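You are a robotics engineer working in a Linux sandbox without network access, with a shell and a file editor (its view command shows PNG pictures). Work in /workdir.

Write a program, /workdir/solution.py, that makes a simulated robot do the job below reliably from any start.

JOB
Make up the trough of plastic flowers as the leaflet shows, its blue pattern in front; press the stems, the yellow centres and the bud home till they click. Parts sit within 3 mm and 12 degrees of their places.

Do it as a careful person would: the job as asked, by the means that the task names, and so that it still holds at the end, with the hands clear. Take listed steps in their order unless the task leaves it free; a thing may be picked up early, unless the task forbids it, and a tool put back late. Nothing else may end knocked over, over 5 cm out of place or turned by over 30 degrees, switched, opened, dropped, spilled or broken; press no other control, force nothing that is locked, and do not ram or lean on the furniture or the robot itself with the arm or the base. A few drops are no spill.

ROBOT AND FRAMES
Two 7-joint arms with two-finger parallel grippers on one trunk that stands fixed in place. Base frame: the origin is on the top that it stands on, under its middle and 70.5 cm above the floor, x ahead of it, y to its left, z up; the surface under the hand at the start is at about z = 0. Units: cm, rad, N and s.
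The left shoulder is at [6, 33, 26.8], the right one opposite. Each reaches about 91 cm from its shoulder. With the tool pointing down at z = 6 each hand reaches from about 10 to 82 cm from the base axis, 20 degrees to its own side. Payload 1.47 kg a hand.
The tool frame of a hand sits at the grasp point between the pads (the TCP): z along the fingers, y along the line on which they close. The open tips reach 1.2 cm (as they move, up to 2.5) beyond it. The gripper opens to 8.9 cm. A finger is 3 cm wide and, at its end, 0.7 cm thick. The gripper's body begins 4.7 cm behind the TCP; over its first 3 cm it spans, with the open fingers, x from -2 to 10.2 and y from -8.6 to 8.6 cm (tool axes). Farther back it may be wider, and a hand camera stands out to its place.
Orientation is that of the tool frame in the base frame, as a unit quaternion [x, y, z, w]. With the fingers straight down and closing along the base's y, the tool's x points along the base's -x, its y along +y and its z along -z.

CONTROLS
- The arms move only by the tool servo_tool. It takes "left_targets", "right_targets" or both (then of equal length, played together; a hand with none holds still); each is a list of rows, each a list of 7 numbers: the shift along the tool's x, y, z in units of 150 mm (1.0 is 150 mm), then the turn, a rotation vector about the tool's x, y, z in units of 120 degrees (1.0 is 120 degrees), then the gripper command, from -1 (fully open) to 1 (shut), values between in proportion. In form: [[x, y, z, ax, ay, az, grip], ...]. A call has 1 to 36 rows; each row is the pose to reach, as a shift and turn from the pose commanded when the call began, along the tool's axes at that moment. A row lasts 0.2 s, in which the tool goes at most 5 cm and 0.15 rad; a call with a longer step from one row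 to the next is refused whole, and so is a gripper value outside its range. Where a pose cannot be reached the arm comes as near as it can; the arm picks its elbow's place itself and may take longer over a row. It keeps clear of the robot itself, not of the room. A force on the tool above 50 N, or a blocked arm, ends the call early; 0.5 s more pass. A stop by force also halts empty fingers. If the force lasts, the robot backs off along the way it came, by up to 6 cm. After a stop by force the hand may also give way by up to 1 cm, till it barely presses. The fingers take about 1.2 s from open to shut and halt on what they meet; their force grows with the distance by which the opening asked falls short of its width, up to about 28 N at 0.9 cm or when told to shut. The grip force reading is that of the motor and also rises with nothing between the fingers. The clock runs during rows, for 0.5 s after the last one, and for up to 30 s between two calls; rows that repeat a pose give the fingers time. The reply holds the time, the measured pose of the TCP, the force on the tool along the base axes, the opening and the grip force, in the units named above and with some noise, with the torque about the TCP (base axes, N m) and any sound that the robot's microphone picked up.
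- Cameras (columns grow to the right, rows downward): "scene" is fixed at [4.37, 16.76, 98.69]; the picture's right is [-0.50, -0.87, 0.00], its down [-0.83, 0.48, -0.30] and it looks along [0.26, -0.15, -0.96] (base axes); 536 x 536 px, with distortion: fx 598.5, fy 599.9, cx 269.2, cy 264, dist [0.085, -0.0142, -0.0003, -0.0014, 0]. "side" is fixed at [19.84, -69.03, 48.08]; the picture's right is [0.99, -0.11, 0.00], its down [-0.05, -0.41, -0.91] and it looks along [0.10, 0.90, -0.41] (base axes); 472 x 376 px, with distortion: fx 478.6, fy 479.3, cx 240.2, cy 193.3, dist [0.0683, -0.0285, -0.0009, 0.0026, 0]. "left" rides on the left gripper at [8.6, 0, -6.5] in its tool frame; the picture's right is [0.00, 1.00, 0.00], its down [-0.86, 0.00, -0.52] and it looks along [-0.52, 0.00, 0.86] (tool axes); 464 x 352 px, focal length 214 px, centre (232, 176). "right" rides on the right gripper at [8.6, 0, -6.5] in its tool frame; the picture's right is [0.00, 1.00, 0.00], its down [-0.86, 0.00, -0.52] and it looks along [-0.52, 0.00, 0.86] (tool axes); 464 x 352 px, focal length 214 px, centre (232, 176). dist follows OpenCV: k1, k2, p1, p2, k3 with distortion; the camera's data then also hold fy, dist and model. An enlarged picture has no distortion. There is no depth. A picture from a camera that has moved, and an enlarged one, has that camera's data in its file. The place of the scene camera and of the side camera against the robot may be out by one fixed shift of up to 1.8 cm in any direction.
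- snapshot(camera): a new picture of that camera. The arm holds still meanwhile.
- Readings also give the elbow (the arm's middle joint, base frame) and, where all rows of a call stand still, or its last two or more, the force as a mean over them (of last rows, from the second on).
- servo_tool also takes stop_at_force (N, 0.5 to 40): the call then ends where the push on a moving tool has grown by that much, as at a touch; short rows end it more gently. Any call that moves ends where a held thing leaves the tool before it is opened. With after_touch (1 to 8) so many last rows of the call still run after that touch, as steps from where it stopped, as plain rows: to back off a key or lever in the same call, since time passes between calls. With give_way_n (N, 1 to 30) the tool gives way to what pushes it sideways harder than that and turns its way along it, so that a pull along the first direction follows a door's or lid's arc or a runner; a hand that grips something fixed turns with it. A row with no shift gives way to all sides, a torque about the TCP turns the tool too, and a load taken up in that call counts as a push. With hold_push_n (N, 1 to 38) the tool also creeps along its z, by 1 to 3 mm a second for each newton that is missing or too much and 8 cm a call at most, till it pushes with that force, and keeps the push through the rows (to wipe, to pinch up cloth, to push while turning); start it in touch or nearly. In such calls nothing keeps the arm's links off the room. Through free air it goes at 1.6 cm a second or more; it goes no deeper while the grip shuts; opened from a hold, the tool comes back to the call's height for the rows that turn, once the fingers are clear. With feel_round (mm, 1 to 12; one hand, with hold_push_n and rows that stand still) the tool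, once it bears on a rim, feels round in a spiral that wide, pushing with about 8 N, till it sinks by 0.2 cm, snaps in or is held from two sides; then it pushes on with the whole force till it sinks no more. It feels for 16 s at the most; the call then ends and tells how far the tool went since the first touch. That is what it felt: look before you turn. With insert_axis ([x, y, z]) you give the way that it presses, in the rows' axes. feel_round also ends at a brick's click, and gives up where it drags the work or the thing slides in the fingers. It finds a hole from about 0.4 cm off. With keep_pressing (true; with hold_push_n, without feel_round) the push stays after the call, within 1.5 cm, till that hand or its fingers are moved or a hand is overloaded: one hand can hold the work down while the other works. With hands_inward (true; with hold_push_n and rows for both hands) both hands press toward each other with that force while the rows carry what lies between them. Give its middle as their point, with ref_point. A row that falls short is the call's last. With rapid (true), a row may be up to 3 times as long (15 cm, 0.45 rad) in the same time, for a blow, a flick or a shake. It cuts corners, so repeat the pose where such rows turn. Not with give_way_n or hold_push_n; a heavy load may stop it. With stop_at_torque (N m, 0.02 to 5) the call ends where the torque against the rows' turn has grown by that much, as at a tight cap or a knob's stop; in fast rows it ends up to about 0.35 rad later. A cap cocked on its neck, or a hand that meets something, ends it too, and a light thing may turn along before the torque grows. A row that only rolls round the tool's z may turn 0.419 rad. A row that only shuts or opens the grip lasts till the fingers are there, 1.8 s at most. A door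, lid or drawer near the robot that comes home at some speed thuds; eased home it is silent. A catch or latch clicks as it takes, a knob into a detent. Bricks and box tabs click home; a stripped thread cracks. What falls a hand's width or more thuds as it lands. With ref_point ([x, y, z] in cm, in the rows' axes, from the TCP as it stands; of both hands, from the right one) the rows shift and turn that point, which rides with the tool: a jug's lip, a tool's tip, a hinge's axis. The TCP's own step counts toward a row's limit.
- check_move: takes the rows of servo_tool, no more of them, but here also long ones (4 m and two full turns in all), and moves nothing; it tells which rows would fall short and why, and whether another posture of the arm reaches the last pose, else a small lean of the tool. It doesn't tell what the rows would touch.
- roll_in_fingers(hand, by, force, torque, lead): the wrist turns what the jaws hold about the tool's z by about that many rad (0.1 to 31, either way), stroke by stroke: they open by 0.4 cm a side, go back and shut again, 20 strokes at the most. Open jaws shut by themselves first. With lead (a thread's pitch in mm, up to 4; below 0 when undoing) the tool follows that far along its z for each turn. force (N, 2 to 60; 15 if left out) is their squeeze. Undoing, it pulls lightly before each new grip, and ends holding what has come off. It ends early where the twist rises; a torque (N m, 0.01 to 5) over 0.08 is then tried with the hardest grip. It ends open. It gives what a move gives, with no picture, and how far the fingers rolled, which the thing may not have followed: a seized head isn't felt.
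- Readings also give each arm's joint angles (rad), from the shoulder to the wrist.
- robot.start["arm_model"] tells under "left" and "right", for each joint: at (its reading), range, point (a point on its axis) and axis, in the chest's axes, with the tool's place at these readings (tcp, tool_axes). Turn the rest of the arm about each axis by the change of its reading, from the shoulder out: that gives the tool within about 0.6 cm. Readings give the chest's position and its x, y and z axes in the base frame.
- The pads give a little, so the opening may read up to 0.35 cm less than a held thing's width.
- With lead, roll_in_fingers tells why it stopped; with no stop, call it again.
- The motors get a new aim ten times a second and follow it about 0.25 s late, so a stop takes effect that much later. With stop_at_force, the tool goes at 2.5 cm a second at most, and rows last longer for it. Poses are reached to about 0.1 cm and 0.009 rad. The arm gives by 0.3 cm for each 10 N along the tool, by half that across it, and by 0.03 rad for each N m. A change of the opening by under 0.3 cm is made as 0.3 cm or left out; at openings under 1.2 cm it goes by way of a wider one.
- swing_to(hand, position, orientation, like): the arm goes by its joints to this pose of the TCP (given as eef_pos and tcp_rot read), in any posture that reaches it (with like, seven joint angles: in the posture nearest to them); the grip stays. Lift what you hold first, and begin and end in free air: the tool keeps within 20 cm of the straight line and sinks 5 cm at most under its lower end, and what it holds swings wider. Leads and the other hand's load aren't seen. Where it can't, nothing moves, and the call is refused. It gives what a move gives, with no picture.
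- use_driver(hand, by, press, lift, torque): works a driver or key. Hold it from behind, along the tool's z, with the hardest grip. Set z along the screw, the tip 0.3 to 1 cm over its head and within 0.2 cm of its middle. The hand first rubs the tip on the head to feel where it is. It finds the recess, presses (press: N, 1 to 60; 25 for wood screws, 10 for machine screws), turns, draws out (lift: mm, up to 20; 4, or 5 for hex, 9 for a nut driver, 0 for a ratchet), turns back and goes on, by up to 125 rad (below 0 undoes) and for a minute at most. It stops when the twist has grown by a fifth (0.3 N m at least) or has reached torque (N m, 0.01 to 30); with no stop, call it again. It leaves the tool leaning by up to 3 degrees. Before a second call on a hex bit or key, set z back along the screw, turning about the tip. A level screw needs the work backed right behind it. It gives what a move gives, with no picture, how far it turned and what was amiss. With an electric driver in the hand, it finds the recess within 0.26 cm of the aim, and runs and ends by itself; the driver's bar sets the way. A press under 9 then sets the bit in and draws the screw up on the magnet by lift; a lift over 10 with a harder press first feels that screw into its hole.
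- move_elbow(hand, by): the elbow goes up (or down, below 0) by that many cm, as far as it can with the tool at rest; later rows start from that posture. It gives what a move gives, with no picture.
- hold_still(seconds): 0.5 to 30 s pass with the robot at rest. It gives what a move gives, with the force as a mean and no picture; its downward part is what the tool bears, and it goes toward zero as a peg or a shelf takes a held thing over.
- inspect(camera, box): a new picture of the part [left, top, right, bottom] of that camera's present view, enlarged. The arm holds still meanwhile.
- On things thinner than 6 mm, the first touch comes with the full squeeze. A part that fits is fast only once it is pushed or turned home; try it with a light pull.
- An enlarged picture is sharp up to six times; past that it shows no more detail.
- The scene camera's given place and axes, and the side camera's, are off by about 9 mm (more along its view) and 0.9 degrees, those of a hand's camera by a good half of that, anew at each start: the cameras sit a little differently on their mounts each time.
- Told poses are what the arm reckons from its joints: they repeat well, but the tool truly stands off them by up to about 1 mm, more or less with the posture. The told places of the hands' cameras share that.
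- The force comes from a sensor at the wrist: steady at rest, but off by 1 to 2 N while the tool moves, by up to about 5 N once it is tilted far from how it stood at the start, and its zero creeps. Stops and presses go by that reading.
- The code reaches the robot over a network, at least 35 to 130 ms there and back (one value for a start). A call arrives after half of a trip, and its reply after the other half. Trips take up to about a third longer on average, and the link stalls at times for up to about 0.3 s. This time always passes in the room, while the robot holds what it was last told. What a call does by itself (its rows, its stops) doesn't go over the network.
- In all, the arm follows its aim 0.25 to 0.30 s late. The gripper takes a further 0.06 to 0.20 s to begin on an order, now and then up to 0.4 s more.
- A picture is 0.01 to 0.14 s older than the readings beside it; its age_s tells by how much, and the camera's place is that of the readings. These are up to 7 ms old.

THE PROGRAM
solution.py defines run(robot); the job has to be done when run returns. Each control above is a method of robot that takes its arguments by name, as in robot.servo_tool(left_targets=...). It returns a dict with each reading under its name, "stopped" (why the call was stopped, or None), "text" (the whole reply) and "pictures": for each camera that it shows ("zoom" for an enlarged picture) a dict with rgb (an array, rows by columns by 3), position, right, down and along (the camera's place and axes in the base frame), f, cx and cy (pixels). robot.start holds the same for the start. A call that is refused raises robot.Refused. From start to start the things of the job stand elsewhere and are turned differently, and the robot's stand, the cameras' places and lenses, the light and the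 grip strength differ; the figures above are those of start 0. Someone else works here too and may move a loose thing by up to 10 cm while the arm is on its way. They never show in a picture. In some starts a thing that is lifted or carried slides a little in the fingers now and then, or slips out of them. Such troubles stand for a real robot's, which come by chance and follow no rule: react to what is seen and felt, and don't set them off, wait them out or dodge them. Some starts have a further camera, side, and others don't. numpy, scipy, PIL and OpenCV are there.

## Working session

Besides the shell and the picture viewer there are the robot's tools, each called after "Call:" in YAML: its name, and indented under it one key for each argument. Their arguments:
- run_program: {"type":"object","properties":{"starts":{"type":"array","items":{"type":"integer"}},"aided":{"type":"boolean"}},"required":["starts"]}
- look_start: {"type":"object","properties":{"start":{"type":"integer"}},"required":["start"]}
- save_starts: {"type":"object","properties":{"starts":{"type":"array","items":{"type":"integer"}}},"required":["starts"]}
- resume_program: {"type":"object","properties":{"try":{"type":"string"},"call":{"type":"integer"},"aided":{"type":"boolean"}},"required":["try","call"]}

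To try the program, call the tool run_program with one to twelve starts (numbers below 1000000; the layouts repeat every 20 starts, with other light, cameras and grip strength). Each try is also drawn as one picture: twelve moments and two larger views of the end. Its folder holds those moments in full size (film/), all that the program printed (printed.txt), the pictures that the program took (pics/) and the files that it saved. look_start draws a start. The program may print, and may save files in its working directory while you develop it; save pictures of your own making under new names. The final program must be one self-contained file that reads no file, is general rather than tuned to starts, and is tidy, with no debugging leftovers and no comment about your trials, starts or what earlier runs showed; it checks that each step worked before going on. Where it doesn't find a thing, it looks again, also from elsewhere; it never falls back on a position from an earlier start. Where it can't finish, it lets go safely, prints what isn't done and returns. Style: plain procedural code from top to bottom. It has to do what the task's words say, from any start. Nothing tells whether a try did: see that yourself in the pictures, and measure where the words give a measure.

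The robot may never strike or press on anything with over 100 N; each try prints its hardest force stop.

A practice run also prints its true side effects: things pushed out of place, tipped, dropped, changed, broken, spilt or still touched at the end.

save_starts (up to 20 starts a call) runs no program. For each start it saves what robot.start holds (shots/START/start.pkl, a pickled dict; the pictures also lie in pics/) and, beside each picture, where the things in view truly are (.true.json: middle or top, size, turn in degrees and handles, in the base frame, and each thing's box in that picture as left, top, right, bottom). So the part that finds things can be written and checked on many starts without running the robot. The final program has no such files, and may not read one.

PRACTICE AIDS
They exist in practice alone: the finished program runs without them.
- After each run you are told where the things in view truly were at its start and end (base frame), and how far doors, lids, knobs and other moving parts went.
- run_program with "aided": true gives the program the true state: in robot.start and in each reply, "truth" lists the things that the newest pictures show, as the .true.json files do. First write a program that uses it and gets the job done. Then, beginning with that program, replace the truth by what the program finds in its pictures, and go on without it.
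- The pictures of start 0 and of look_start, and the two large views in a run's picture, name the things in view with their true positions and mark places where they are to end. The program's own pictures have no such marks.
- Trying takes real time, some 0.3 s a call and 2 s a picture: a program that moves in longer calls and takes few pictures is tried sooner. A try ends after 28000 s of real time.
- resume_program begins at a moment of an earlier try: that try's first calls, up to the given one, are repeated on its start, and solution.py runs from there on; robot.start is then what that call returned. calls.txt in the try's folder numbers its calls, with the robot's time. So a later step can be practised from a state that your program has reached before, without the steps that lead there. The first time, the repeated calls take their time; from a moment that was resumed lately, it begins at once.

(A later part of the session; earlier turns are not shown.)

Call:
run_program:
  starts: [100,101,102,103,104,105,106,107,108,109,110,111]
  aided: true

```text
start 100: the program ran to its end; ended at 370 s after 168 calls; force stops 0; side effects: none; picture: runs/034_start100/film.png
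truly, at the start (base frame, cm): white flower trough middle [30.5, 8.0, 4.2], turned -90.0 degrees; leaf pair middle [26.8, 32.0, 1.7], turned -34.0 degrees; green calyx middle [17.7, 18.4, 0.6], turned -109.0 degrees; large red petal cup middle [19.7, -15.1, 2.0], turned 63.0 degrees; small red petal cup middle [17.5, -5.8, 1.1], turned -162.0 degrees; leaf pair middle [33.5, 30.5, 1.7], turned -90.0 degrees; green calyx middle [38.6, 14.6, 1.4], turned 44.0 degrees; large pink petal cup middle [33.5, -14.8, 2.0], turned -90.0 degrees; small pink petal cup middle [36.1, -8.1, 1.8], turned -5.0 degrees; leaf pair middle [42.5, 30.5, 1.7], turned -90.0 degrees; green calyx middle [44.1, 20.6, 1.4], turned -63.0 degrees; large orange petal cup middle [43.4, -17.5, 2.0], turned 9.0 degrees; small orange petal cup middle [44.3, -4.6, 1.8], turned 23.0 degrees; short green stem middle [44.0, 10.5, 6.7], turned 0.0 degrees; yellow flower centre middle [16.3, 27.9, 0.8], turned -163.0 degrees; long green stem middle [44.0, 5.5, 9.7], turned 0.0 degrees
truly, at the end (base frame, cm): white flower trough middle [30.5, 8.0, 4.2], turned -90.0 degrees; leaf pair middle [26.8, 32.0, 1.7], turned -34.0 degrees; green calyx middle [17.7, 18.4, 0.6], turned -109.0 degrees; large red petal cup middle [19.7, -15.1, 2.0], turned 63.0 degrees; small red petal cup middle [17.5, -5.8, 1.1], turned -162.0 degrees; leaf pair middle [33.5, 30.5, 1.7], turned -90.0 degrees; green calyx middle [38.6, 14.6, 1.4], turned 44.0 degrees; large pink petal cup middle [33.5, -14.8, 2.0], turned -90.0 degrees; small pink petal cup middle [36.1, -8.1, 1.8], turned -5.0 degrees; leaf pair middle [42.5, 30.5, 1.7], turned -90.0 degrees; green calyx middle [44.1, 20.6, 1.4], turned -63.0 degrees; large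 orange petal cup middle [43.4, -17.5, 2.0], turned 9.0 degrees; small orange petal cup middle [44.3, -4.6, 1.8], turned 23.0 degrees; short green stem middle [44.0, 10.5, 6.7], turned 0.0 degrees; yellow flower centre middle [16.3, 27.9, 0.8], turned -163.0 degrees; long green stem middle [44.0, 5.5, 9.7], turned 0.0 degrees
setting up: the left hand cannot get over the bench
setting up: the left hand cannot get over the bench
setting up: the left hand cannot get over the bench
setting up: the left hand cannot get over the bench
setting up: the left hand cannot get over the bench
Stopped: the things on the bench were not found.
Not done: the green short of hole 1.
Not done: the green medium of hole 3.
Not done: the green long of hole 2.
Not done: the green leaf of hole 1.
Not done: the green leaf of hole 3.
Not done: the green leaf of hole 2.
Not done: the green calyx of hole 1.
Not done: the green calyx of hole 3.
Not done: the green calyx of hole 2.
Not done: the red large of hole 1.
Not done: the orange large of hole 3.
Not done: the pink large of hole 2.
Not done: the red small of hole 1.
Not done: the orange small of hole 3.
Not done: the pink small of hole 2.
Not done: the yellow centre of hole 1.
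Not done: the yellow centre of hole 3.
Not done: the yellow centre of hole 2.
Not done: the green bud of hole 4.

start 101: the program ran to its end; ended at 2821 s after 1875 calls; force stops 0; side effects: none; picture: runs/034_start101/film.png
truly, at the start (base frame, cm): white flower trough middle [30.5, 18.0, 4.2], turned -90.0 degrees; leaf pair middle [23.2, 41.5, 1.7], turned 87.0 degrees; green calyx middle [29.0, 35.6, 1.4], turned -172.0 degrees; large red petal cup middle [19.1, -7.0, 2.0], turned 88.0 degrees; small red petal cup middle [17.5, 6.2, 1.1], turned 43.0 degrees; leaf pair middle [33.5, 40.5, 1.7], turned -90.0 degrees; green calyx middle [38.6, 30.3, 1.4], turned -101.0 degrees; large pink petal cup middle [30.5, -5.4, 2.0], turned -4.0 degrees; small pink petal cup middle [39.2, 13.2, 1.8], turned 83.0 degrees; leaf pair middle [42.5, 40.5, 1.7], turned -90.0 degrees; green calyx middle [44.5, 33.0, 1.4], turned -90.0 degrees; large orange petal cup middle [42.5, -4.8, 2.0], turned -90.0 degrees; small orange petal cup middle [44.5, 2.8, 1.8], turned -90.0 degrees; short green stem middle [44.0, 20.5, 6.7], turned 0.0 degrees; yellow flower centre middle [16.8, 36.7, 0.8], turned -177.0 degrees; long green stem middle [44.0, 15.5, 9.7], turned 0.0 degrees
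truly, at the end (base frame, cm): white flower trough middle [30.5, 18.0, 4.2], turned -90.0 degrees; leaf pair middle [30.5, 18.0, 9.4], turned 150.0 degrees; green calyx middle [30.5, 18.0, 19.3], turned -167.0 degrees; large red petal cup middle [30.5, 25.5, 15.1], turned -90.0 degrees; small red petal cup middle [30.5, 25.5, 15.5], turned 125.0 degrees; leaf pair middle [30.5, 25.5, 9.4], turned -31.0 degrees; green calyx middle [30.5, 25.5, 13.3], turned -14.0 degrees; large pink petal cup middle [30.5, 18.1, 21.1], turned -93.0 degrees; small pink petal cup middle [30.5, 18.0, 21.5], turned 51.0 degrees; leaf pair middle [30.6, 10.5, 9.4], turned -31.0 degrees; green calyx middle [30.5, 10.5, 16.3], turned -90.0 degrees; large orange petal cup middle [30.4, 10.6, 18.1], turned 30.0 degrees; small orange petal cup middle [30.4, 10.5, 18.5], turned -20.0 degrees; short green stem middle [30.5, 25.5, 10.4], turned 152.0 degrees; yellow flower centre middle [30.5, 10.5, 19.2], turned 119.0 degrees; long green stem middle [30.5, 18.0, 13.4], turned -94.0 degrees
yellow centre: no hold for the centre could be settled on

start 102: the program ran to its end; ended at 3976 s after 2122 calls; force stops 0; side effects: none; picture: runs/034_start102/film.png
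truly, at the start (base frame, cm): white flower trough middle [30.5, 18.0, 4.2], turned -90.0 degrees; leaf pair middle [18.1, 39.7, 0.9], turned -178.0 degrees; green calyx middle [18.2, 29.9, 0.6], turned 165.0 degrees; large red petal cup middle [24.5, -4.8, 2.0], turned -90.0 degrees; small red petal cup middle [19.2, 5.5, 1.8], turned -123.0 degrees; leaf pair middle [33.5, 40.5, 1.7], turned -90.0 degrees; green calyx middle [39.5, 27.5, 1.4], turned 81.0 degrees; large pink petal cup middle [33.5, -4.8, 2.0], turned -90.0 degrees; small pink petal cup middle [34.2, 2.5, 1.8], turned 11.0 degrees; leaf pair middle [42.5, 40.5, 1.7], turned -90.0 degrees; green calyx middle [44.4, 30.0, 1.4], turned -5.0 degrees; large orange petal cup middle [42.5, -4.8, 2.0], turned -90.0 degrees; small orange petal cup middle [44.5, 2.8, 1.8], turned -90.0 degrees; short green stem middle [44.0, 20.5, 6.7], turned 0.0 degrees; yellow flower centre middle [23.3, 10.7, 1.6], turned -134.0 degrees; long green stem middle [44.0, 15.5, 9.7], turned 0.0 degrees
truly, at the end (base frame, cm): white flower trough middle [30.5, 18.0, 4.2], turned -90.0 degrees; leaf pair middle [18.1, 39.7, 0.9], turned -178.0 degrees; green calyx middle [18.2, 29.9, 0.6], turned 165.0 degrees; large red petal cup middle [30.5, 25.4, 15.1], turned -30.0 degrees; small red petal cup middle [30.5, 25.4, 15.5], turned -165.0 degrees; leaf pair middle [30.5, 25.5, 9.4], turned -31.0 degrees; green calyx middle [30.5, 25.5, 13.3], turned 126.0 degrees; large pink petal cup middle [33.5, -4.8, 2.0], turned -90.0 degrees; small pink petal cup middle [34.2, 2.5, 1.8], turned 11.0 degrees; leaf pair middle [30.5, 10.4, 9.4], turned -30.0 degrees; green calyx middle [30.5, 10.5, 16.3], turned -16.0 degrees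; large orange petal cup middle [30.5, 10.6, 18.1], turned -150.0 degrees; small orange petal cup middle [30.6, 10.5, 18.5], turned -92.0 degrees; short green stem middle [30.5, 25.5, 10.4], turned 146.0 degrees; yellow flower centre middle [30.5, 10.5, 19.2], turned -77.0 degrees; long green stem middle [30.5, 18.0, 13.4], turned -26.0 degrees
green short: there is no hold for the green calyx
green leaf: the green leaf is not where it was
green leaf: the green leaf is not where it was
green leaf: the green leaf is not where it was
green leaf: the green leaf is not where it was
green leaf: the green leaf is not where it was
green leaf: no hold for the leaf could be settled on
green leaf: the green leaf is not where it was
red large: there is no hold for the green calyx
orange small: the orange small is not in the fingers
Not done: the green leaf of hole 2.
Not done: the green calyx of hole 2.
Not done: the pink large of hole 2.
Not done: the pink small of hole 2.
Not done: the yellow centre of hole 2.

start 103: the program ran to its end; ended at 2314 s after 1442 calls; force stops 0; side effects: none; picture: runs/034_start103/film.png
truly, at the start (base frame, cm): white flower trough middle [30.5, 13.0, 4.2], turned -90.0 degrees; leaf pair middle [25.6, 37.8, 1.7], turned -4.0 degrees; green calyx middle [26.5, 28.0, 1.4], turned -90.0 degrees; large red petal cup middle [17.5, -9.5, 1.3], turned 40.0 degrees; small red petal cup middle [21.6, 2.1, 1.8], turned -70.0 degrees; leaf pair middle [33.5, 35.5, 1.7], turned -90.0 degrees; green calyx middle [39.1, 22.1, 1.4], turned 100.0 degrees; large pink petal cup middle [35.3, -9.9, 2.0], turned -93.0 degrees; small pink petal cup middle [35.5, -2.2, 1.8], turned -90.0 degrees; leaf pair middle [42.5, 35.5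, 1.7], turned -90.0 degrees; green calyx middle [44.5, 28.0, 1.4], turned -90.0 degrees; large orange petal cup middle [42.5, -9.8, 2.0], turned -90.0 degrees; small orange petal cup middle [44.5, -2.2, 1.8], turned -90.0 degrees; short green stem middle [44.0, 15.5, 6.7], turned 0.0 degrees; yellow flower centre middle [26.6, 32.3, 1.6], turned -134.0 degrees; long green stem middle [44.0, 10.5, 9.7], turned 0.0 degrees
truly, at the end (base frame, cm): white flower trough middle [30.5, 13.0, 4.2], turned -90.0 degrees; leaf pair middle [30.4, 13.0, 9.4], turned -28.0 degrees; green calyx middle [30.5, 5.5, 16.3], turned -88.0 degrees; large red petal cup middle [30.5, 20.5, 15.1], turned -30.0 degrees; small red petal cup middle [30.5, 20.5, 15.5], turned -165.0 degrees; leaf pair middle [30.5, 5.5, 9.4], turned -30.0 degrees; green calyx middle [30.5, 20.5, 13.3], turned -19.0 degrees; large pink petal cup middle [30.5, 13.0, 21.1], turned 29.0 degrees; small pink petal cup middle [30.5, 13.0, 21.5], turned 124.0 degrees; leaf pair middle [30.4, 20.5, 9.4], turned 150.0 degrees; green calyx middle [30.5, 13.0, 19.3], turned -20.0 degrees; large orange petal cup middle [30.5, 5.5, 18.1], turned 28.0 degrees; small orange petal cup middle [30.5, 5.5, 18.5], turned -92.0 degrees; short green stem middle [30.5, 20.5, 10.4], turned 146.0 degrees; yellow flower centre middle [30.5, 5.5, 19.2], turned -7.0 degrees; long green stem middle [30.5, 13.0, 13.4], turned 145.0 degrees

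start 104: the program ran to its end; ended at 2719 s after 1629 calls; force stops 0; side effects: none; picture: runs/034_start104/film.png
truly, at the start (base frame, cm): white flower trough middle [25.5, 23.0, 4.2], turned -90.0 degrees; leaf pair middle [19.5, 45.5, 1.7], turned -90.0 degrees; green calyx middle [15.9, 30.6, 1.4], turned 174.0 degrees; large red petal cup middle [14.9, 0.6, 2.0], turned 5.0 degrees; small red petal cup middle [23.6, 7.6, 1.8], turned -130.0 degrees; leaf pair middle [28.5, 45.5, 1.7], turned -90.0 degrees; green calyx middle [33.2, 43.9, 1.4], turned 87.0 degrees; large pink petal cup middle [28.5, 0.2, 2.0], turned -90.0 degrees; small pink petal cup middle [33.9, 8.5, 1.8], turned -76.0 degrees; leaf pair middle [37.5, 45.5, 1.7], turned -90.0 degrees; green calyx middle [39.5, 38.0, 1.4], turned -90.0 degrees; large orange petal cup middle [37.5, 0.2, 2.0], turned -90.0 degrees; small orange petal cup middle [39.5, 7.8, 1.8], turned -90.0 degrees; short green stem middle [39.0, 25.5, 6.7], turned 0.0 degrees; yellow flower centre middle [16.8, 35.8, 1.6], turned -124.0 degrees; long green stem middle [39.0, 20.5, 9.7], turned 0.0 degrees
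truly, at the end (base frame, cm): white flower trough middle [25.5, 23.0, 4.2], turned -90.0 degrees; leaf pair middle [25.5, 23.1, 9.4], turned -30.0 degrees; green calyx middle [25.5, 15.5, 16.3], turned 122.0 degrees; large red petal cup middle [25.6, 30.4, 15.1], turned 30.0 degrees; small red petal cup middle [25.5, 30.4, 15.5], turned -20.0 degrees; leaf pair middle [25.5, 15.6, 9.4], turned -36.0 degrees; green calyx middle [25.5, 23.0, 19.3], turned 123.0 degrees; large pink petal cup middle [25.5, 22.9, 21.1], turned 148.0 degrees; small pink petal cup middle [25.5, 23.0, 21.5], turned -21.0 degrees; leaf pair middle [25.5, 30.5, 9.4], turned -30.0 degrees; green calyx middle [25.5, 30.5, 13.3], turned -17.0 degrees; large orange petal cup middle [25.5, 15.5, 18.1], turned 147.0 degrees; small orange petal cup middle [25.5, 15.5, 18.5], turned 50.0 degrees; short green stem middle [25.5, 30.5, 10.4], turned -91.0 degrees; yellow flower centre middle [25.5, 15.5, 19.2], turned 0.0 degrees; long green stem middle [25.5, 23.0, 13.4], turned 151.0 degrees
green short: the yellow centre is not in the fingers

start 105: the program ran to its end; ended at 3136 s after 1989 calls; force stops 0; side effects: none; picture: runs/034_start105/film.png
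truly, at the start (base frame, cm): white flower trough middle [25.5, 8.0, 4.2], turned -90.0 degrees; leaf pair middle [19.5, 30.5, 1.7], turned -90.0 degrees; green calyx middle [16.3, 17.1, 1.4], turned -73.0 degrees; large red petal cup middle [19.7, -16.3, 2.0], turned -69.0 degrees; small red petal cup middle [24.5, -7.7, 1.8], turned 77.0 degrees; leaf pair middle [28.5, 30.5, 1.7], turned -90.0 degrees; green calyx middle [32.9, -1.0, 1.4], turned 104.0 degrees; large pink petal cup middle [28.5, -14.8, 2.0], turned -90.0 degrees; small pink petal cup middle [30.5, -7.2, 1.8], turned -90.0 degrees; leaf pair middle [37.5, 30.5, 1.7], turned -90.0 degrees; green calyx middle [39.5, 23.0, 1.4], turned -90.0 degrees; large orange petal cup middle [37.5, -14.8, 2.0], turned -90.0 degrees; small orange petal cup middle [39.5, -7.2, 1.8], turned -90.0 degrees; short green stem middle [39.0, 10.5, 6.7], turned 0.0 degrees; yellow flower centre middle [22.7, 21.9, 1.6], turned -145.0 degrees; long green stem middle [39.0, 5.5, 9.7], turned 0.0 degrees
truly, at the end (base frame, cm): white flower trough middle [25.5, 8.0, 4.2], turned -90.0 degrees; leaf pair middle [25.5, 8.0, 9.4], turned -31.0 degrees; green calyx middle [25.5, 8.0, 19.3], turned -19.0 degrees; large red petal cup middle [25.5, 15.6, 15.1], turned -30.0 degrees; small red petal cup middle [25.6, 15.6, 15.5], turned -166.0 degrees; leaf pair middle [25.5, 0.6, 9.4], turned 150.0 degrees; green calyx middle [25.5, 0.5, 16.3], turned 125.0 degrees; large pink petal cup middle [25.5, 8.0, 21.1], turned 29.0 degrees; small pink petal cup middle [25.6, 8.0, 21.5], turned -19.0 degrees; leaf pair middle [25.5, 15.5, 9.4], turned -30.0 degrees; green calyx middle [25.5, 15.6, 13.3], turned -90.0 degrees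; large orange petal cup middle [25.5, 0.5, 18.1], turned 29.0 degrees; small orange petal cup middle [25.5, 0.5, 18.5], turned -163.0 degrees; short green stem middle [25.5, 15.5, 10.4], turned -23.0 degrees; yellow flower centre middle [25.5, 8.0, 22.2], turned 66.0 degrees; long green stem middle [25.5, 8.0, 13.4], turned 153.0 degrees
green short: no hold for the centre could be settled on
green short: the short does not go on
green leaf: the green leaf is not where it was
green leaf: the leaf cannot be brought to its place in this hold
green leaf: the leaf cannot be brought to its place in this hold
green leaf: the green leaf does not sit as it should

start 106: the program ran to its end; ended at 2728 s after 1681 calls; force stops 0; side effects: none; picture: runs/034_start106/film.png
truly, at the start (base frame, cm): white flower trough middle [30.5, 18.0, 4.2], turned -90.0 degrees; leaf pair middle [21.0, 41.6, 1.7], turned 83.0 degrees; green calyx middle [26.5, 33.0, 1.4], turned -90.0 degrees; large red petal cup middle [20.0, -6.8, 2.0], turned -77.0 degrees; small red petal cup middle [21.3, 19.7, 1.8], turned 151.0 degrees; leaf pair middle [33.5, 40.5, 1.7], turned -90.0 degrees; green calyx middle [39.2, 28.9, 1.4], turned 26.0 degrees; large pink petal cup middle [33.5, -4.8, 2.0], turned -90.0 degrees; small pink petal cup middle [33.0, 3.1, 1.8], turned -94.0 degrees; leaf pair middle [42.5, 40.5, 1.7], turned -90.0 degrees; green calyx middle [44.5, 33.0, 1.4], turned -90.0 degrees; large orange petal cup middle [42.5, -4.8, 2.0], turned -90.0 degrees; small orange petal cup middle [44.5, 2.8, 1.8], turned -90.0 degrees; short green stem middle [44.0, 20.5, 6.7], turned 0.0 degrees; yellow flower centre middle [26.5, 38.1, 1.6], turned 169.0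 degrees; long green stem middle [44.0, 15.5, 9.7], turned 0.0 degrees
truly, at the end (base frame, cm): white flower trough middle [30.5, 18.0, 4.2], turned -90.0 degrees; leaf pair middle [30.5, 18.0, 9.4], turned 150.0 degrees; green calyx middle [30.4, 10.5, 16.3], turned -90.0 degrees; large red petal cup middle [30.5, 25.4, 15.1], turned 90.0 degrees; small red petal cup middle [30.5, 25.5, 15.5], turned -91.0 degrees; leaf pair middle [30.5, 25.4, 9.4], turned -30.0 degrees; green calyx middle [30.5, 25.5, 13.3], turned 55.0 degrees; large pink petal cup middle [30.5, 18.0, 21.1], turned -91.0 degrees; small pink petal cup middle [30.4, 18.0, 21.5], turned -92.0 degrees; leaf pair middle [30.5, 10.5, 9.4], turned -30.0 degrees; green calyx middle [30.5, 18.0, 19.3], turned -89.0 degrees; large orange petal cup middle [30.5, 10.6, 18.1], turned -91.0 degrees; small orange petal cup middle [30.4, 10.6, 18.5], turned -19.0 degrees; short green stem middle [30.5, 25.5, 10.4], turned 145.0 degrees; yellow flower centre middle [30.5, 10.5, 19.2], turned 49.0 degrees; long green stem middle [30.5, 18.0, 13.4], turned -89.0 degrees
green leaf: the green leaf is not in the fingers
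yellow centre: the fingers met something on their way to the centre

start 107: the program ran to its end; ended at 2338 s after 1523 calls; force stops 0; side effects: none; picture: runs/034_start107/film.png
truly, at the start (base frame, cm): white flower trough middle [30.5, 13.0, 4.2], turned -90.0 degrees; leaf pair middle [24.5, 35.5, 1.7], turned -90.0 degrees; green calyx middle [17.8, 23.6, 0.6], turned -107.0 degrees; large red petal cup middle [24.5, -9.8, 2.0], turned -90.0 degrees; small red petal cup middle [23.8, -1.2, 1.8], turned -85.0 degrees; leaf pair middle [33.5, 35.5, 1.7], turned -90.0 degrees; green calyx middle [37.8, 29.7, 1.4], turned -6.0 degrees; large pink petal cup middle [33.5, -9.8, 2.0], turned -90.0 degrees; small pink petal cup middle [35.5, -2.2, 1.8], turned -90.0 degrees; leaf pair middle [42.5, 35.5, 1.7], turned -90.0 degrees; green calyx middle [44.5, 28.0, 1.4], turned -90.0 degrees; large orange petal cup middle [42.5, -9.8, 2.0], turned -90.0 degrees; small orange petal cup middle [44.5, -2.2, 1.8], turned -90.0 degrees; short green stem middle [44.0, 15.5, 6.7], turned 0.0 degrees; yellow flower centre middle [27.9, 31.9, 1.6], turned -133.0 degrees; long green stem middle [44.0, 10.5, 9.7], turned 0.0 degrees
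truly, at the end (base frame, cm): white flower trough middle [30.5, 13.0, 4.2], turned -90.0 degrees; leaf pair middle [30.5, 5.5, 9.4], turned -30.0 degrees; green calyx middle [30.5, 13.0, 19.3], turned -92.0 degrees; large red petal cup middle [30.5, 20.5, 15.1], turned -91.0 degrees; small red petal cup middle [30.5, 20.5, 15.5], turned 113.0 degrees; leaf pair middle [30.4, 20.5, 9.4], turned -31.0 degrees; green calyx middle [30.5, 5.5, 16.3], turned 52.0 degrees; large pink petal cup middle [30.5, 13.0, 21.1], turned -31.0 degrees; small pink petal cup middle [30.5, 13.0, 21.5], turned 52.0 degrees; leaf pair middle [30.4, 13.0, 9.4], turned 147.0 degrees; green calyx middle [30.5, 20.5, 13.3], turned -89.0 degrees; large orange petal cup middle [30.5, 5.5, 18.1], turned 28.0 degrees; small orange petal cup middle [30.6, 5.5, 18.5], turned -6.0 degrees; short green stem middle [30.5, 20.5, 10.4], turned 136.0 degrees; yellow flower centre middle [30.5, 5.5, 19.2], turned -86.0 degrees; long green stem middle [30.5, 13.0, 13.4], turned 148.0 degrees
The red small of hole 1 may not sit as it should, and no hand can get at it.
The orange small of hole 3 may not sit as it should, and no hand can get at it.
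yellow centre: the yellow centre is not in the fingers
The red small of hole 1 may not sit as it should, and no hand can get at it.
The orange small of hole 3 may not sit as it should, and no hand can get at it.

start 108: the program ran to its end; ended at 2156 s after 1458 calls; force stops 0; side effects: none; picture: runs/034_start108/film.png
truly, at the start (base frame, cm): white flower trough middle [30.5, 13.0, 4.2], turned -90.0 degrees; leaf pair middle [27.0, 35.3, 1.7], turned 9.0 degrees; green calyx middle [17.7, 17.4, 0.6], turned -71.0 degrees; large red petal cup middle [24.5, -9.8, 2.0], turned -90.0 degrees; small red petal cup middle [21.2, 0.9, 1.8], turned 167.0 degrees; leaf pair middle [33.5, 35.5, 1.7], turned -90.0 degrees; green calyx middle [39.0, 17.2, 1.4], turned -137.0 degrees; large pink petal cup middle [33.5, -9.8, 2.0], turned -90.0 degrees; small pink petal cup middle [35.5, -2.2, 1.8], turned -90.0 degrees; leaf pair middle [42.5, 35.5, 1.7], turned -90.0 degrees; green calyx middle [45.6, 25.4, 1.4], turned 71.0 degrees; large orange petal cup middle [42.5, -9.8, 2.0], turned -90.0 degrees; small orange petal cup middle [44.5, -2.2, 1.8], turned -90.0 degrees; short green stem middle [44.0, 15.5, 6.7], turned 0.0 degrees; yellow flower centre middle [23.9, 7.7, 1.6], turned 95.0 degrees; long green stem middle [44.0, 10.5, 9.7], turned 0.0 degrees
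truly, at the end (base frame, cm): white flower trough middle [30.6, 13.0, 4.2], turned -90.0 degrees; leaf pair middle [30.6, 13.0, 9.4], turned -29.0 degrees; green calyx middle [30.6, 13.0, 19.3], turned -92.0 degrees; large red petal cup middle [30.7, 20.5, 15.1], turned 90.0 degrees; small red petal cup middle [30.6, 20.5, 15.5], turned 53.0 degrees; leaf pair middle [30.6, 5.6, 9.4], turned 150.0 degrees; green calyx middle [30.6, 20.6, 13.3], turned -18.0 degrees; large pink petal cup middle [30.5, 13.0, 21.1], turned 29.0 degrees; small pink petal cup middle [30.6, 13.0, 21.5], turned -164.0 degrees; leaf pair middle [30.6, 20.6, 9.4], turned -30.0 degrees; green calyx middle [30.6, 5.5, 16.3], turned -19.0 degrees; large orange petal cup middle [30.6, 5.5, 18.1], turned -90.0 degrees; small orange petal cup middle [30.5, 5.5, 18.5], turned 126.0 degrees; short green stem middle [30.6, 20.5, 10.4], turned -89.0 degrees; yellow flower centre middle [30.6, 13.0, 22.2], turned -68.0 degrees; long green stem middle [30.6, 13.0, 13.4], turned 162.0 degrees
green leaf: the leaf does not go on

start 109: the program ran to its end; ended at 2684 s after 1445 calls; force stops 0; side effects: none; picture: runs/034_start109/film.png
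truly, at the start (base frame, cm): white flower trough middle [30.5, 8.0, 4.2], turned -90.0 degrees; leaf pair middle [24.5, 30.5, 1.7], turned -90.0 degrees; green calyx middle [18.1, 5.5, 0.9], turned 120.0 degrees; large red petal cup middle [18.0, -16.1, 1.5], turned 36.0 degrees; small red petal cup middle [18.3, -4.0, 1.5], turned -65.0 degrees; leaf pair middle [33.5, 30.5, 1.7], turned -90.0 degrees; green calyx middle [39.6, 2.0, 1.4], turned 56.0 degrees; large pink petal cup middle [33.5, -14.8, 2.0], turned -90.0 degrees; small pink petal cup middle [35.5, -7.2, 1.8], turned -90.0 degrees; leaf pair middle [42.5, 30.5, 1.7], turned -90.0 degrees; green calyx middle [44.5, 23.0, 1.4], turned -90.0 degrees; large orange petal cup middle [42.5, -14.8, 2.0], turned -90.0 degrees; small orange petal cup middle [44.5, -5.6, 1.8], turned -13.0 degrees; short green stem middle [44.0, 10.5, 6.7], turned 0.0 degrees; yellow flower centre middle [25.4, 24.5, 1.6], turned 122.0 degrees; long green stem middle [44.0, 5.5, 9.7], turned 0.0 degrees
truly, at the end (base frame, cm): white flower trough middle [30.5, 8.0, 4.2], turned -90.0 degrees; leaf pair middle [30.5, 8.1, 9.4], turned -38.0 degrees; green calyx middle [30.5, 0.5, 16.3], turned 51.0 degrees; large red petal cup middle [30.4, 15.5, 15.1], turned 29.0 degrees; small red petal cup middle [30.5, 15.5, 15.5], turned -92.0 degrees; leaf pair middle [30.5, 0.5, 9.4], turned 154.0 degrees; green calyx middle [40.4, 2.1, 1.4], turned 31.0 degrees; large pink petal cup middle [33.5, -14.8, 2.0], turned -90.0 degrees; small pink petal cup middle [35.5, -7.2, 1.8], turned -90.0 degrees; leaf pair middle [30.6, 15.5, 9.4], turned -31.0 degrees; green calyx middle [30.5, 15.5, 13.3], turned -95.0 degrees; large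 orange petal cup middle [30.5, 0.6, 18.1], turned 32.0 degrees; small orange petal cup middle [30.5, 0.6, 18.5], turned -21.0 degrees; short green stem middle [30.5, 15.5, 10.4], turned 144.0 degrees; yellow flower centre middle [23.3, -11.8, 1.8], turned -35.0 degrees; long green stem middle [30.5, 8.0, 13.4], turned -87.0 degrees
green calyx: the green calyx is not in the fingers
green calyx: no green calyx is in sight and within reach
green calyx: no green calyx is in sight and within reach
green calyx: no green calyx is in sight and within reach
green calyx: no green calyx is in sight and within reach
green calyx: no green calyx is in sight and within reach
green calyx: no green calyx is in sight and within reach
Not done: the green calyx of hole 2.
Not done: the pink large of hole 2.
Not done: the pink small of hole 2.
Not done: the yellow centre of hole 2.

start 110: the program ran to its end; ended at 3203 s after 1860 calls; force stops 0; side effects: none; picture: runs/034_start110/film.png
truly, at the start (base frame, cm): white flower trough middle [30.5, 13.0, 4.2], turned -90.0 degrees; leaf pair middle [24.5, 35.5, 1.7], turned -90.0 degrees; green calyx middle [26.5, 28.0, 1.4], turned -90.0 degrees; large red petal cup middle [24.5, -9.8, 2.0], turned -90.0 degrees; small red petal cup middle [31.2, -2.8, 1.8], turned -47.0 degrees; leaf pair middle [17.7, 36.2, 0.9], turned -29.0 degrees; green calyx middle [39.9, 10.1, 1.4], turned 124.0 degrees; large pink petal cup middle [33.5, -9.8, 2.0], turned -90.0 degrees; small pink petal cup middle [38.9, -1.7, 1.8], turned -168.0 degrees; leaf pair middle [42.5, 35.5, 1.7], turned -90.0 degrees; green calyx middle [44.5, 28.0, 1.4], turned -90.0 degrees; large orange petal cup middle [42.5, -9.8, 2.0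], turned -90.0 degrees; small orange petal cup middle [44.5, -2.2, 1.8], turned -90.0 degrees; short green stem middle [44.0, 15.5, 6.7], turned 0.0 degrees; yellow flower centre middle [18.0, 11.9, 0.8], turned 92.0 degrees; long green stem middle [44.0, 10.5, 9.7], turned 0.0 degrees
truly, at the end (base frame, cm): white flower trough middle [30.5, 13.0, 4.2], turned -90.0 degrees; leaf pair middle [30.5, 20.5, 9.4], turned -30.0 degrees; green calyx middle [30.5, 20.5, 13.3], turned -21.0 degrees; large red petal cup middle [30.6, 20.5, 15.1], turned 30.0 degrees; small red petal cup middle [30.6, 20.5, 15.5], turned -93.0 degrees; leaf pair middle [30.5, 12.9, 9.4], turned -36.0 degrees; green calyx middle [24.8, 13.7, 1.4], turned 41.0 degrees; large pink petal cup middle [33.5, -9.8, 2.0], turned -90.0 degrees; small pink petal cup middle [38.9, -1.7, 1.8], turned -168.0 degrees; leaf pair middle [30.5, 5.5, 9.4], turned 153.0 degrees; green calyx middle [30.5, 5.5, 16.3], turned -91.0 degrees; large orange petal cup middle [30.5, 5.6, 18.1], turned 29.0 degrees; small orange petal cup middle [30.5, 5.6, 18.5], turned 52.0 degrees; short green stem middle [30.5, 20.5, 10.4], turned 147.0 degrees; yellow flower centre middle [30.5, 20.5, 16.2], turned -54.0 degrees; long green stem middle [30.5, 13.0, 13.4], turned 145.0 degrees
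green leaf: the green leaf is not where it was
green leaf: the green leaf does not sit as it should
green calyx: the green calyx is not in its place
green calyx: no green calyx is in sight and within reach
green calyx: no green calyx is in sight and within reach
green calyx: no green calyx is in sight and within reach
green calyx: no green calyx is in sight and within reach
green calyx: no green calyx is in sight and within reach
green calyx: no green calyx is in sight and within reach
Not done: the green calyx of hole 2.
Not done: the pink large of hole 2.
Not done: the pink small of hole 2.
Not done: the yellow centre of hole 2.

start 111: the program ran to its end; ended at 2739 s after 1720 calls; force stops 0; side effects: none; picture: runs/034_start111/film.png
truly, at the start (base frame, cm): white flower trough middle [30.5, 8.0, 4.2], turned -90.0 degrees; leaf pair middle [24.5, 30.5, 1.7], turned -90.0 degrees; green calyx middle [29.2, 23.4, 1.4], turned -120.0 degrees; large red petal cup middle [24.5, -14.8, 2.0], turned -90.0 degrees; small red petal cup middle [20.8, 18.2, 1.8], turned 77.0 degrees; leaf pair middle [33.5, 30.5, 1.7], turned -90.0 degrees; green calyx middle [40.0, 6.9, 1.4], turned -93.0 degrees; large pink petal cup middle [33.5, -14.8, 2.0], turned -90.0 degrees; small pink petal cup middle [35.5, -7.2, 1.8], turned -90.0 degrees; leaf pair middle [41.4, 31.1, 1.7], turned 90.0 degrees; green calyx middle [46.0, 30.1, 1.4], turned -66.0 degrees; large orange petal cup middle [41.9, -17.4, 2.0], turned -86.0 degrees; small orange petal cup middle [45.0, -5.0, 1.8], turned 55.0 degrees; short green stem middle [44.0, 10.5, 6.7], turned 0.0 degrees; yellow flower centre middle [20.1, -6.9, 1.6], turned -100.0 degrees; long green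 stem middle [44.0, 5.5, 9.7], turned 0.0 degrees
truly, at the end (base frame, cm): white flower trough middle [30.5, 8.0, 4.2], turned -90.0 degrees; leaf pair middle [30.6, 0.5, 9.4], turned 144.0 degrees; green calyx middle [30.5, 15.5, 13.3], turned -94.0 degrees; large red petal cup middle [30.5, 15.6, 15.1], turned 88.0 degrees; small red petal cup middle [30.5, 15.5, 15.5], turned -165.0 degrees; leaf pair middle [30.5, 15.5, 9.4], turned 147.0 degrees; green calyx middle [30.5, 8.0, 19.3], turned -89.0 degrees; large pink petal cup middle [30.5, 8.0, 21.1], turned -89.0 degrees; small pink petal cup middle [30.5, 8.0, 21.5], turned -91.0 degrees; leaf pair middle [30.6, 8.0, 9.4], turned -31.0 degrees; green calyx middle [30.5, 0.5, 16.3], turned -17.0 degrees; large orange petal cup middle [30.4, 0.4, 18.1], turned 30.0 degrees; small orange petal cup middle [30.5, 0.5, 18.5], turned -22.0 degrees; short green stem middle [30.5, 15.5, 10.4], turned 145.0 degrees; yellow flower centre middle [30.5, 15.5, 16.2], turned 2.0 degrees; long green stem middle [30.5, 8.0, 13.4], turned -27.0 degrees
green leaf: the green leaf is not in the fingers
green leaf: the right arm was stopped on its way
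green leaf: the leaf does not go on
green leaf: the leaf has turned in the fingers
green leaf: the leaf cannot be brought to its place in this hold
green leaf: the leaf cannot be brought to its place in this hold
pink large: the pink large is not in the fingers as it should be
pink large: the pink large is not in the fingers as it should be
```

```bash
cd /workdir; export OMP_NUM_THREADS=1 OPENBLAS_NUM_THREADS=1; cat src/50_survey.py; grep -v "head pan" runs/034_start100/notes.txt | cut -c1-260 | head -40
```

```text
# ---------------------------------------------------------------- finding the bench and the trough

def level_grid(middle, half, step, height):
    x, y = np.meshgrid(*(m + step * np.arange(-round(h / step), round(h / step) + 1) for m, h in zip(middle, half)), indexing='ij')
    return np.stack([x, y, np.full(x.shape, float(height))], -1)


def votes(view, colour, grid, others=(), zones=()):
    """For each point of a grid: 1 where the view shows the colour, -1 where not, 0 where hidden."""
    return (2 * sample(likeness(view, colour), pixels(view, grid)[0]) - 1) * in_sight(view, grid, others, zones)


def best_match(grid, layers, reach, yaws):
    """The level pose at which patterns, functions of x and y, best match their maps of votes."""
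    step = grid[1, 0, 0] - grid[0, 0, 0]
    patch = level_grid((0, 0), (reach, reach), step, 0)
    best = (-np.inf, None)
    for yaw in yaws:
        x, y, _ = np.moveaxis(carry(turned('z', -yaw), patch), -1, 0)
        score = sum(cv2.filter2D(found.astype(np.float32), -1, pattern(x, y).astype(np.float32), borderType=cv2.BORDER_CONSTANT)
                    for found, pattern in layers) * step ** 2
        if score.max() > best[0]:
            best = score.max(), frame(grid.reshape(-1, 3)[score.argmax()]) @ turned('z', yaw)
    return best


def find_bench(views):
    """The bench frame, from the wooden board's outline."""
    grid = level_grid((38, 10), (40, 65), 0.7, BOARD_TOP)
    wood = sum(votes(view, 'wood', grid) + 0.5 * sum(votes(view, colour, grid) + in_sight(view, grid) for colour in COLOURS)
               for view in views)

    def board(x, y):
        out = np.maximum(abs(x - 3) - 14.5, abs(y) - 27)
        return np.where(out < 0, np.where(out > -3, 1, 0.3), np.where(out < 3, -1, 0))

    score, pose = best_match(grid, [(np.clip(wood, -1, 1), board)], 37, range(-20, 21, 2))
    if score < 350:
        raise Trouble('the board was not found')
    return shifted(pose, -BOARD_TOP * UP)


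def find_trough(views, others=()):
    """The trough's pose to about half a centimetre, from its rim and the rings round its holes."""
    grid = level_grid(NOW['bench'][:2, 3], (28, 36), 0.25, BOARD_TOP + SOIL)
    zones = on_bench(FURNITURE)
    wood = sum(votes(view, 'wood', grid + 0.3 * UP, others, zones) for view in views) / len(views)
    dark = sum(votes(view, 'dark', grid, others, zones) for view in views) / len(views)

    def rim(x, y):
        out = np.maximum(abs(x) - 10.58, abs(y) - 3.92)
        return np.where(abs(out) < 0.22, -1.0, 0) + np.where((out < -0.5) & (out > -1.4), 0.5, 0)

    def rings(x, y):
        near = np.min([np.hypot(x - a, y - b) for a, b, _ in HOLES], axis=0)
        return np.where(near < 0.7, 2.0, 0) - np.where((near > 1) & (near < 1.4), 1.0, 0)

    score, pose = best_match(grid, [(wood, rim), (dark, rings)], 12, range(0, 360, 3))
    return shifted(pose, -SOIL * UP), score


def ring_spots(view, trough):
    """For each empty hole that the view shows, its number and its place in the picture."""
    radius = np.linalg.norm(level_grid((0, 0), (1.1, 1.1), 0.02, 0), axis=2)
    pattern = np.interp(radius, [0.48, 0.56, 0.6, 0.66, 0.76, 0.84], [0.3, 0.75, 0.75, 0.45, 0.45, 1]).astype(np.float32)
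    found = []
    for k, hole in enumerate(carry(trough, HOLES)):
        grid = level_grid(hole[:2], (2.6, 2.6), 0.02, hole[2])
        light = sample(view['smooth'].mean(2), pixels(view, grid)[0])
        light = np.clip(light, 0.3 * np.median(light), 1.15 * np.median(light))
        score = cv2.matchTemplate(light, pattern, cv2.TM_CCOEFF_NORMED)
        middle = grid[55:-55, 55:-55].reshape(-1, 3)[score.argmax()]
        if score.max() > 0.85 and in_sight(view, level_grid(middle[:2], (1, 1), 1, hole[2])).all():
            found.append((k, pixels(view, middle)[0]))
    return found


def measure_mount(hand, ring_views, finger_views):
    """Find how the camera truly sits on the hand; returns the trough's pose as this hand sees it.

    The rings, seen from places that differ by shifts alone, tell how the camera is turned;
    its own finger pads tell how it is shifted.
    """
    arm = ARMS[hand]
    guess = find_trough(ring_views)[0]
    seen = [(view, k, spot) for view in ring_views for k, spot in ring_spots(view, guess)]
    if len(seen) < 8:
        raise Trouble('the holes of the trough were not found')
    shift = np.zeros(3)

    def misses(x):
        arm['mount'] = nudged(frame(shift), np.r_[0, 0, 0, x[:3]])
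        trough = nudged(guess, x[3:])
        return np.r_[np.ravel([(pixels(view, carry(trough, HOLES[k]))[0] - spot) / view['f'] * 3000 for view, k, spot in seen]),
                     x[:3] / 0.01, x[6:8] / 0.003]

    least_squares(misses, np.zeros(9), loss='cauchy')
    brightest = dict(in_tool(finger_views[0]), smooth=np.max([view['smooth'] for view in finger_views], axis=0), maps={})
    form = pads(brightest['gap'])
    pose, share = max((fit(form, 'dark', frame(depth * LENS[:3, 2]), [brightest], doubt=(2, 2, 2, 0.01, 0.01, 0.01),
                           reaches=(reach, reach, 0.5, 0.4, 0.3, 0.2, 0.1, 0.06), fingers=False)
                       for depth in np.linspace(-2.1, 2.1, 7) for reach in (0.6, 1.3)), key=lambda result: result[1])
    if share < 0.5:
        raise Trouble(f'the {hand} camera does not make out its fingers')
    shift = -pose[:3, 3] @ LENS[:3, :3]
    solved = least_squares(misses, np.zeros(9), loss='cauchy').x
    misses(solved)
    return nudged(guess, solved[3:])


def lookout(hand, x, y, height=38.):
    """The tool pose from which the camera looks down on this place of the bench."""
    axes = downward(205 if hand == 'left' else 170, 18)
    return shifted(axes, carry(NOW['bench'], [x, y, height]) - carry(axes, LENS[:3, 3]))


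def half_of_bench(hand, x):
    """Corners of the patch that a hand's camera searches from the lookouts at this x."""
    y = 15 if hand == 'left' else -15
    return carry(NOW['bench'], [[x + a, y + b, 0] for a in (-13, 15) for b in (-18, 18)])


def go_to_lookouts(hand):
    """Bring the hand to the first of four lookouts over its half of the bench, and list them."""
    park(HANDS[hand == 'left'])
    side = 1 if hand == 'left' else -1
    for (ahead, aside), whim in product(((0, 0), (0, -3), (-3, -3), (0, 6), (-5, -6), (0, 12)), sorted({min(NOW['whim'], 4), 0}, reverse=True)):
        dx, dy = NOW['chance'].uniform(-1, 1, 2) * whim
        places = [(x + ahead + dx, side * (y + aside) + dy) for x, y in ((-9, 2), (-9, 15), (7, 15), (7, 2))]
        poses = [lookout(hand, x, y) for x, y in places]
        if len(best_postures(hand, poses, surroundings(hand, all_but()))[0]) and go_to(hand, poses):
            return places
    raise Trouble(f'the {hand} hand cannot get over the bench')


def get_ready():
    """Find the bench in the first pictures and lift the hands clear of it."""
    start = NOW['read']
    read_arms(start)
    for hand in HANDS:
        ARMS[hand]['cast'] = colour_cast(start['pictures'][hand]['rgb'])
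        ARMS[hand]['view'] = as_view(start['pictures'][hand], hand)
    NOW['bench'] = find_bench([as_view(start['pictures']['scene'])] + [ARMS[hand]['view'] for hand in HANDS])
    NOW['unknown'] = [(frame([3, 0, 0]), (18, 27, 10)), (frame([13.5, 0, 0]), (5, 14, 22))]
    choose_parking()
    for hand in HANDS:
        slide(hand, 8 * UP, pace=2)


def survey():
    """Look the bench over with each hand, measuring its camera's seat on the way, and find the trough and the parts."""
    views, wholes, trough = [], [], None
    for hand in HANDS[::-1]:
        places = go_to_lookouts(hand)
        order('hold_still', seconds=0.5)
        picture = order('snapshot', camera=hand)['pictures'][hand]
        ARMS[hand]['cast'] = colour_cast(picture['rgb'])
        wholes.append(as_view(picture, hand))
        NOW['bench'] = find_bench(wholes)
        trough = find_trough(wholes)[0] if trough is None else trough
        set_gap(hand, 5)
        ring_views, finger_views = [], []
        for x, y in places:
            glide(hand, lookout(hand, x, y))
            views.append(look(hand, half_of_bench(hand, x), 0))
            ring_views.append(look(hand, carry(trough, HOLES), 4))
            finger_views.append(look(hand, carry(tool(hand), [[1.5, 3.5, 2.4], [1.5, -3.5, 2.4], [-1.5, 0, 2.4]]), 0.8))
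        trough = measure_mount(hand, ring_views, finger_views)
    board = fit(SHAPES['board'], 'wood', NOW['bench'], views + wholes, doubt=(2, 2, 0.01, 0.01, 0.01, 3), reaches=(2, 1.5, 1, 0.6, 0.4))[0]
    NOW['bench'] = board
    choose_parking()
    THINGS[:] = [dict(kind='trough', colour='grey', pose=frame([*trough[:2, 3], BOARD_TOP]) @ turned('z', heading(trough)))]
    find_rods(views + wholes)
    place_rack()
    NOW['unknown'] = []
    find_parts(views)
72 TROUBLE the left hand cannot get over the bench
146 TROUBLE the left hand cannot get over the bench
222 TROUBLE the left hand cannot get over the bench
294 TROUBLE the left hand cannot get over the bench
370 TROUBLE the left hand cannot get over the bench
370 END swings 12
```

```bash
cd /workdir; export OMP_NUM_THREADS=1 OPENBLAS_NUM_THREADS=1; cat dev/lib.py; cat dev/tr.py; cat dev/why2.py; cat dev/ov.py
```

```text
import sys,os,pickle,json,time
os.chdir('/workdir')
def load_src(*names):
    for n in names: exec(compile(open(f'src/{n}.py').read(),n,'exec'),globals())
import glob
load_src(*[os.path.basename(f)[:-3] for f in sorted(glob.glob('src/*.py'))])
np.set_printoptions(suppress=True,linewidth=200,precision=3)
CAL={'left':([-0.137,0.599,-0.192],[-0.289,0.195,-0.317]),'right':([-0.548,0.447,0.88],[-0.203,-0.086,-0.054])}
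def setup(n=0):
    st=pickle.load(open(f'shots/{n}/start.pkl','rb'));NOW['read']=st;read_arms(st)
    for h in HANDS:
        ARMS[h]['cast']=colour_cast(st['pictures'][h]['rgb'])
        if n==0: ARMS[h]['mount']=frame(LENS[:3,:3].T@CAL[h][0],Rotation.from_rotvec(np.radians(CAL[h][1])).as_matrix())
    return st
def V(d):
    if 'rgb' not in d: d['rgb']=cv2.imdecode(d['jpg'],1)
    NOW['read']=d['read'];return as_view(d,d['hand'])
def draw(view,form,pose,colour=None,others=(),k=1.0,gam=0.8,text=''):
    im=(255*(np.clip(view['smooth'][:,:,::-1],0,255)/255)**gam).astype(np.uint8);im=cv2.resize(im,None,fx=k,fy=k,interpolation=cv2.INTER_CUBIC)
    pts=carry(pose,outline(view,form,pose,600)[0])
    if len(pts):
        fr=in_sight(view,pts,others)
        for u,f in zip(pixels(view,pts)[0],fr): cv2.circle(im,tuple(np.round(((u+.5)*k-.5)*8).astype(int).tolist()),4,(255,255,255) if f else (255,0,0),-1,cv2.LINE_AA,3)
    cv2.putText(im,text,(3,14),0,0.5,(0,255,255),1)
    return im
def sheet(ims,cols,out='dev/v.png'):
    H=max(i.shape[0] for i in ims);W=max(i.shape[1] for i in ims)
    ims=[np.pad(i,((0,H-i.shape[0]),(0,W-i.shape[1]),(0,0))) for i in ims]
    while len(ims)%cols: ims.append(ims[0]*0)
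    cv2.imwrite(out,np.vstack([np.hstack(ims[j:j+cols]) for j in range(0,len(ims),cols)]))
def ps(p): return f"{p[:3,3]} tilt {tilt(p):.1f} hd {heading(p):.1f}"
def truth(n):
    d={}
    for f in glob.glob(f'shots/{n}/pics/*.true.json'):
        for t in json.load(open(f))['things']: d[(t['name'],tuple(t['centre']))]=t
    return list(d.values())
def true_bench(n):
    t=[t for t in truth(n) if t['name']=='long green stem'][0]['centre'];return np.array([t[0]-13.5,t[1]+2.5])
def setup(n=0):
    st=pickle.load(open(f'shots/{n}/start.pkl','rb'));NOW['read']=st;read_arms(st);NOW['bench']=frame([*true_bench(n),0])
    for h in HANDS:
        ARMS[h]['cast']=colour_cast(st['pictures'][h]['rgb']);ARMS[h]['view']=as_view(st['pictures'][h],h)
        if n==0: ARMS[h]['mount']=frame(LENS[:3,:3].T@MIX[h][0],Rotation.from_rotvec(np.radians(MIX[h][1])).as_matrix())
    return st
MIX={'left':([-0.094,0.567,-0.048],[-0.402,0.253,-0.485]),'right':([-0.517,0.302,0.951],[-0.248,0.145,0.015])}
def survey_log(n):
    setup(n%20);L=pickle.load(open(sorted(glob.glob(f'runs/01[789]_start{n}/log.pkl'))[-1],'rb'))
    for h in HANDS: ARMS[h]['mount'],ARMS[h]['cast']=L[-1][h]
    vs=[V(d) for d in L[:-1]];NOW['unknown']=[]
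    return vs,[vs[k] for k in(1,4,6,8,12,15,17,19)]
DEBUG=1
def replay(run):
    """log of a run: returns (pictures, end); call at(entry) to restore the things"""
    d=run if '/' in str(run) else os.path.dirname(sorted(glob.glob(f'runs/*_start{run}/log.pkl'))[-1])
    n=int(d.split('start')[-1]);setup(n%20);L=pickle.load(open(d+'/log.pkl','rb'));E=L[-1]
    for h in HANDS: ARMS[h]['mount'],ARMS[h]['cast']=E['arms'][h]
    NOW.update(bench=E['bench'],unknown=[],clicks=0,whim=0.,chance=np.random.default_rng(0))
    NOW['shunned']=Counter();choose_parking()
    return L[:-1],E
def surroundings0(hand):
    import copy
    return surroundings(hand,[])
def at(L,e,count):
    THINGS[:]=[dict(t) for t in e['things']]
    for h in HANDS:
        ARMS[h]['load']=None
        if e['load'][h]: ARMS[h]['load']=next(t for t in THINGS if t['kind']==e['load'][h]['kind'] and np.allclose(t['pose'],e['load'][h]['pose']))
    return [V(d) for d in L[e['n']-count:e['n']]]
def note(*a): pass
def calls(E,t0,t1): return [c for c in E['calls'] if t0<=c[2]['time']<=t1]
def things_at(E,t):
    e=([v for v in E['views'] if v['time']<=t] or E['views'][:1])[-1]
    THINGS[:]=[dict(x) for x in e['things']]
    for h in HANDS: ARMS[h]['load']=None
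def tru(L,t,name=''):
    d=[d for d in L if d['read']['time']<=t and d.get('truth')][-1]
    return d['read']['time'],[(x['name'],x['centre'],x['yaw'],x['tilt']) for x in d['truth'] if name in x['name']]
import sys,glob,re
# tr.py run [before] : troubles with context
for d in sorted(glob.glob(f'/workdir/runs/{sys.argv[1]}_start*')):
    L=open(d+'/notes.txt').read().split('\n');n=int(sys.argv[2]) if len(sys.argv)>2 else 0
    print('==',d[-3:],L[-2][:60]);last=None
    for k,l in enumerate(L):
        if re.search('TROUBLE|REFUSED|TEXT|CHECK|thud|Error|crack',l):
            t=l.split(' ',1)[-1][:40]
            if t!=last:
                for m in L[max(k-n,0):k]: print('      ',m[:150])
                print(l[:200])
            last=t
exec(open('/workdir/dev/why.py').read())
def blame(hand,q,ar):
    P=arm_points(hand,q)[0];out=[]
    for k,(inward,half) in enumerate(ar['zones']):
        g=np.linalg.norm(np.maximum(abs(carry(inward,P))-half,0),axis=1)-ARM_BALLS[:,3];out.append((g.min(),f'z{k}/L{ARM_LINK[g.argmin()]}'))
    R=ar['robot'];g=cdist(P,R[:,:3])-R[:,3]-ARM_BALLS[:,3,None];g[ARM_LINK<4,ar['others']:]=99;i,j=np.unravel_index(g.argmin(),g.shape);out.append((g.min(),('col' if j>=ar['others'] else 'other')+f'/L{ARM_LINK[i]}'))
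    g=ar['sketch'].query(P)[0]-ARM_BALLS[:,3];out.append((g.min(),f'things/L{ARM_LINK[g.argmin()]}'))
    r=arm_room(hand,q,ar)[0];m=min(out)
    return m[1] if m[0]<r+0.05 else 'self'
def explain(t,roughs=(False,True)):
    print('--',t['kind'],t['colour'],middle_of(t),'T',round(tilt(t['pose'])),'axis',t['pose'][:3,2],'bench',NOW['bench'][:2,3])
    A={h:surroundings(h,all_but(t),parked=True) for h in HANDS};around=dict(A['left'],robot=A['left']['robot'][A['left']['others']:])
    for rough in roughs:
        S={}
        for h in holds(t['kind'],rough):
            for c,P in taking_stances(h,t['pose'],around): S.setdefault(roughly('x',P),(h,P))
        print(' rough',rough,len(S),'stances')
        for hand in HANDS:
            C=Counter();best=[]
            for h,P in S.values():
                Q=postures(hand,P,120)
                if not len(Q): C['no ik']+=1;continue
                Q=Q[agility(hand,Q)>STIFF]
                if not len(Q): C['stiff']+=1;continue
                r=arm_room(hand,Q,A[hand])
                if r.max()<.5: b=blame(hand,Q[r.argmax()],A[hand]);C[b]+=1;best.append((round(r.max(),1),b,lean(P),yaw(P)));continue
                cs=best_postures(hand,[shifted(P,5*UP),P],A[hand])[1]
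                if not len(cs): C['no glide']+=1;continue
                w=way_out(P,hand_balls(round(h['width']+LET_GO,1)),load_balls(h,h['grasp']),A[hand],True)
                if not w: C['no way out']+=1;continue
                if not len(best_postures(hand,[*w[::-1],P],A[hand])[0]): C['no glide out']+=1;continue
                C['OK']+=1;best.append((9,round(cs[0]),lean(P),yaw(P)))
            print('  ',hand,dict(C),[tuple(float(x) if not isinstance(x,str) else x for x in b) for b in sorted(best,key=lambda b:-b[0])[:5]])
def from_log(n,t,kind,run='030'):
    L,E=replay(f'runs/{run}_start{n}');THINGS[:]=[dict(x) for x in E['things']] if t is None else [];NOW['read']=dict(NOW['read'])
    if t is not None: things_at(E,t)
    for hand in HANDS: NOW['read'][hand+'_joint angles']=ARMS[hand]['park']
    return [x for x in loose_parts() if x['kind']==kind]
import sys,glob,cv2,numpy as np,re
# ov.py folder t0 t1 [cols] [scale] [regex]
d=sys.argv[1];d=d if '/' in d else sorted(glob.glob(f'/workdir/runs/*_start{d}'))[-1]
t0,t1=float(sys.argv[2]),float(sys.argv[3]);cols=int(sys.argv[4]) if len(sys.argv)>4 else 3;sc=float(sys.argv[5]) if len(sys.argv)>5 else 1;rx=sys.argv[6] if len(sys.argv)>6 else ''
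ims=[cv2.resize(cv2.imread(f),None,fx=sc,fy=sc,interpolation=cv2.INTER_AREA if sc<1 else cv2.INTER_CUBIC) for f in sorted(glob.glob(d+'/n_*.jpg')) if t0<=float(f.split('/n_')[1][:6])<=t1 and re.search(rx,f.split('/')[-1])]
H=max(i.shape[0] for i in ims);W=max(i.shape[1] for i in ims)
ims=[np.pad(i,((0,H-i.shape[0]),(0,W-i.shape[1]),(0,0))) for i in ims]
while len(ims)%cols: ims.append(ims[0]*0)
cv2.imwrite('/workdir/dev/v.png',np.vstack([np.hstack(ims[j:j+cols]) for j in range(0,len(ims),cols)]))
```

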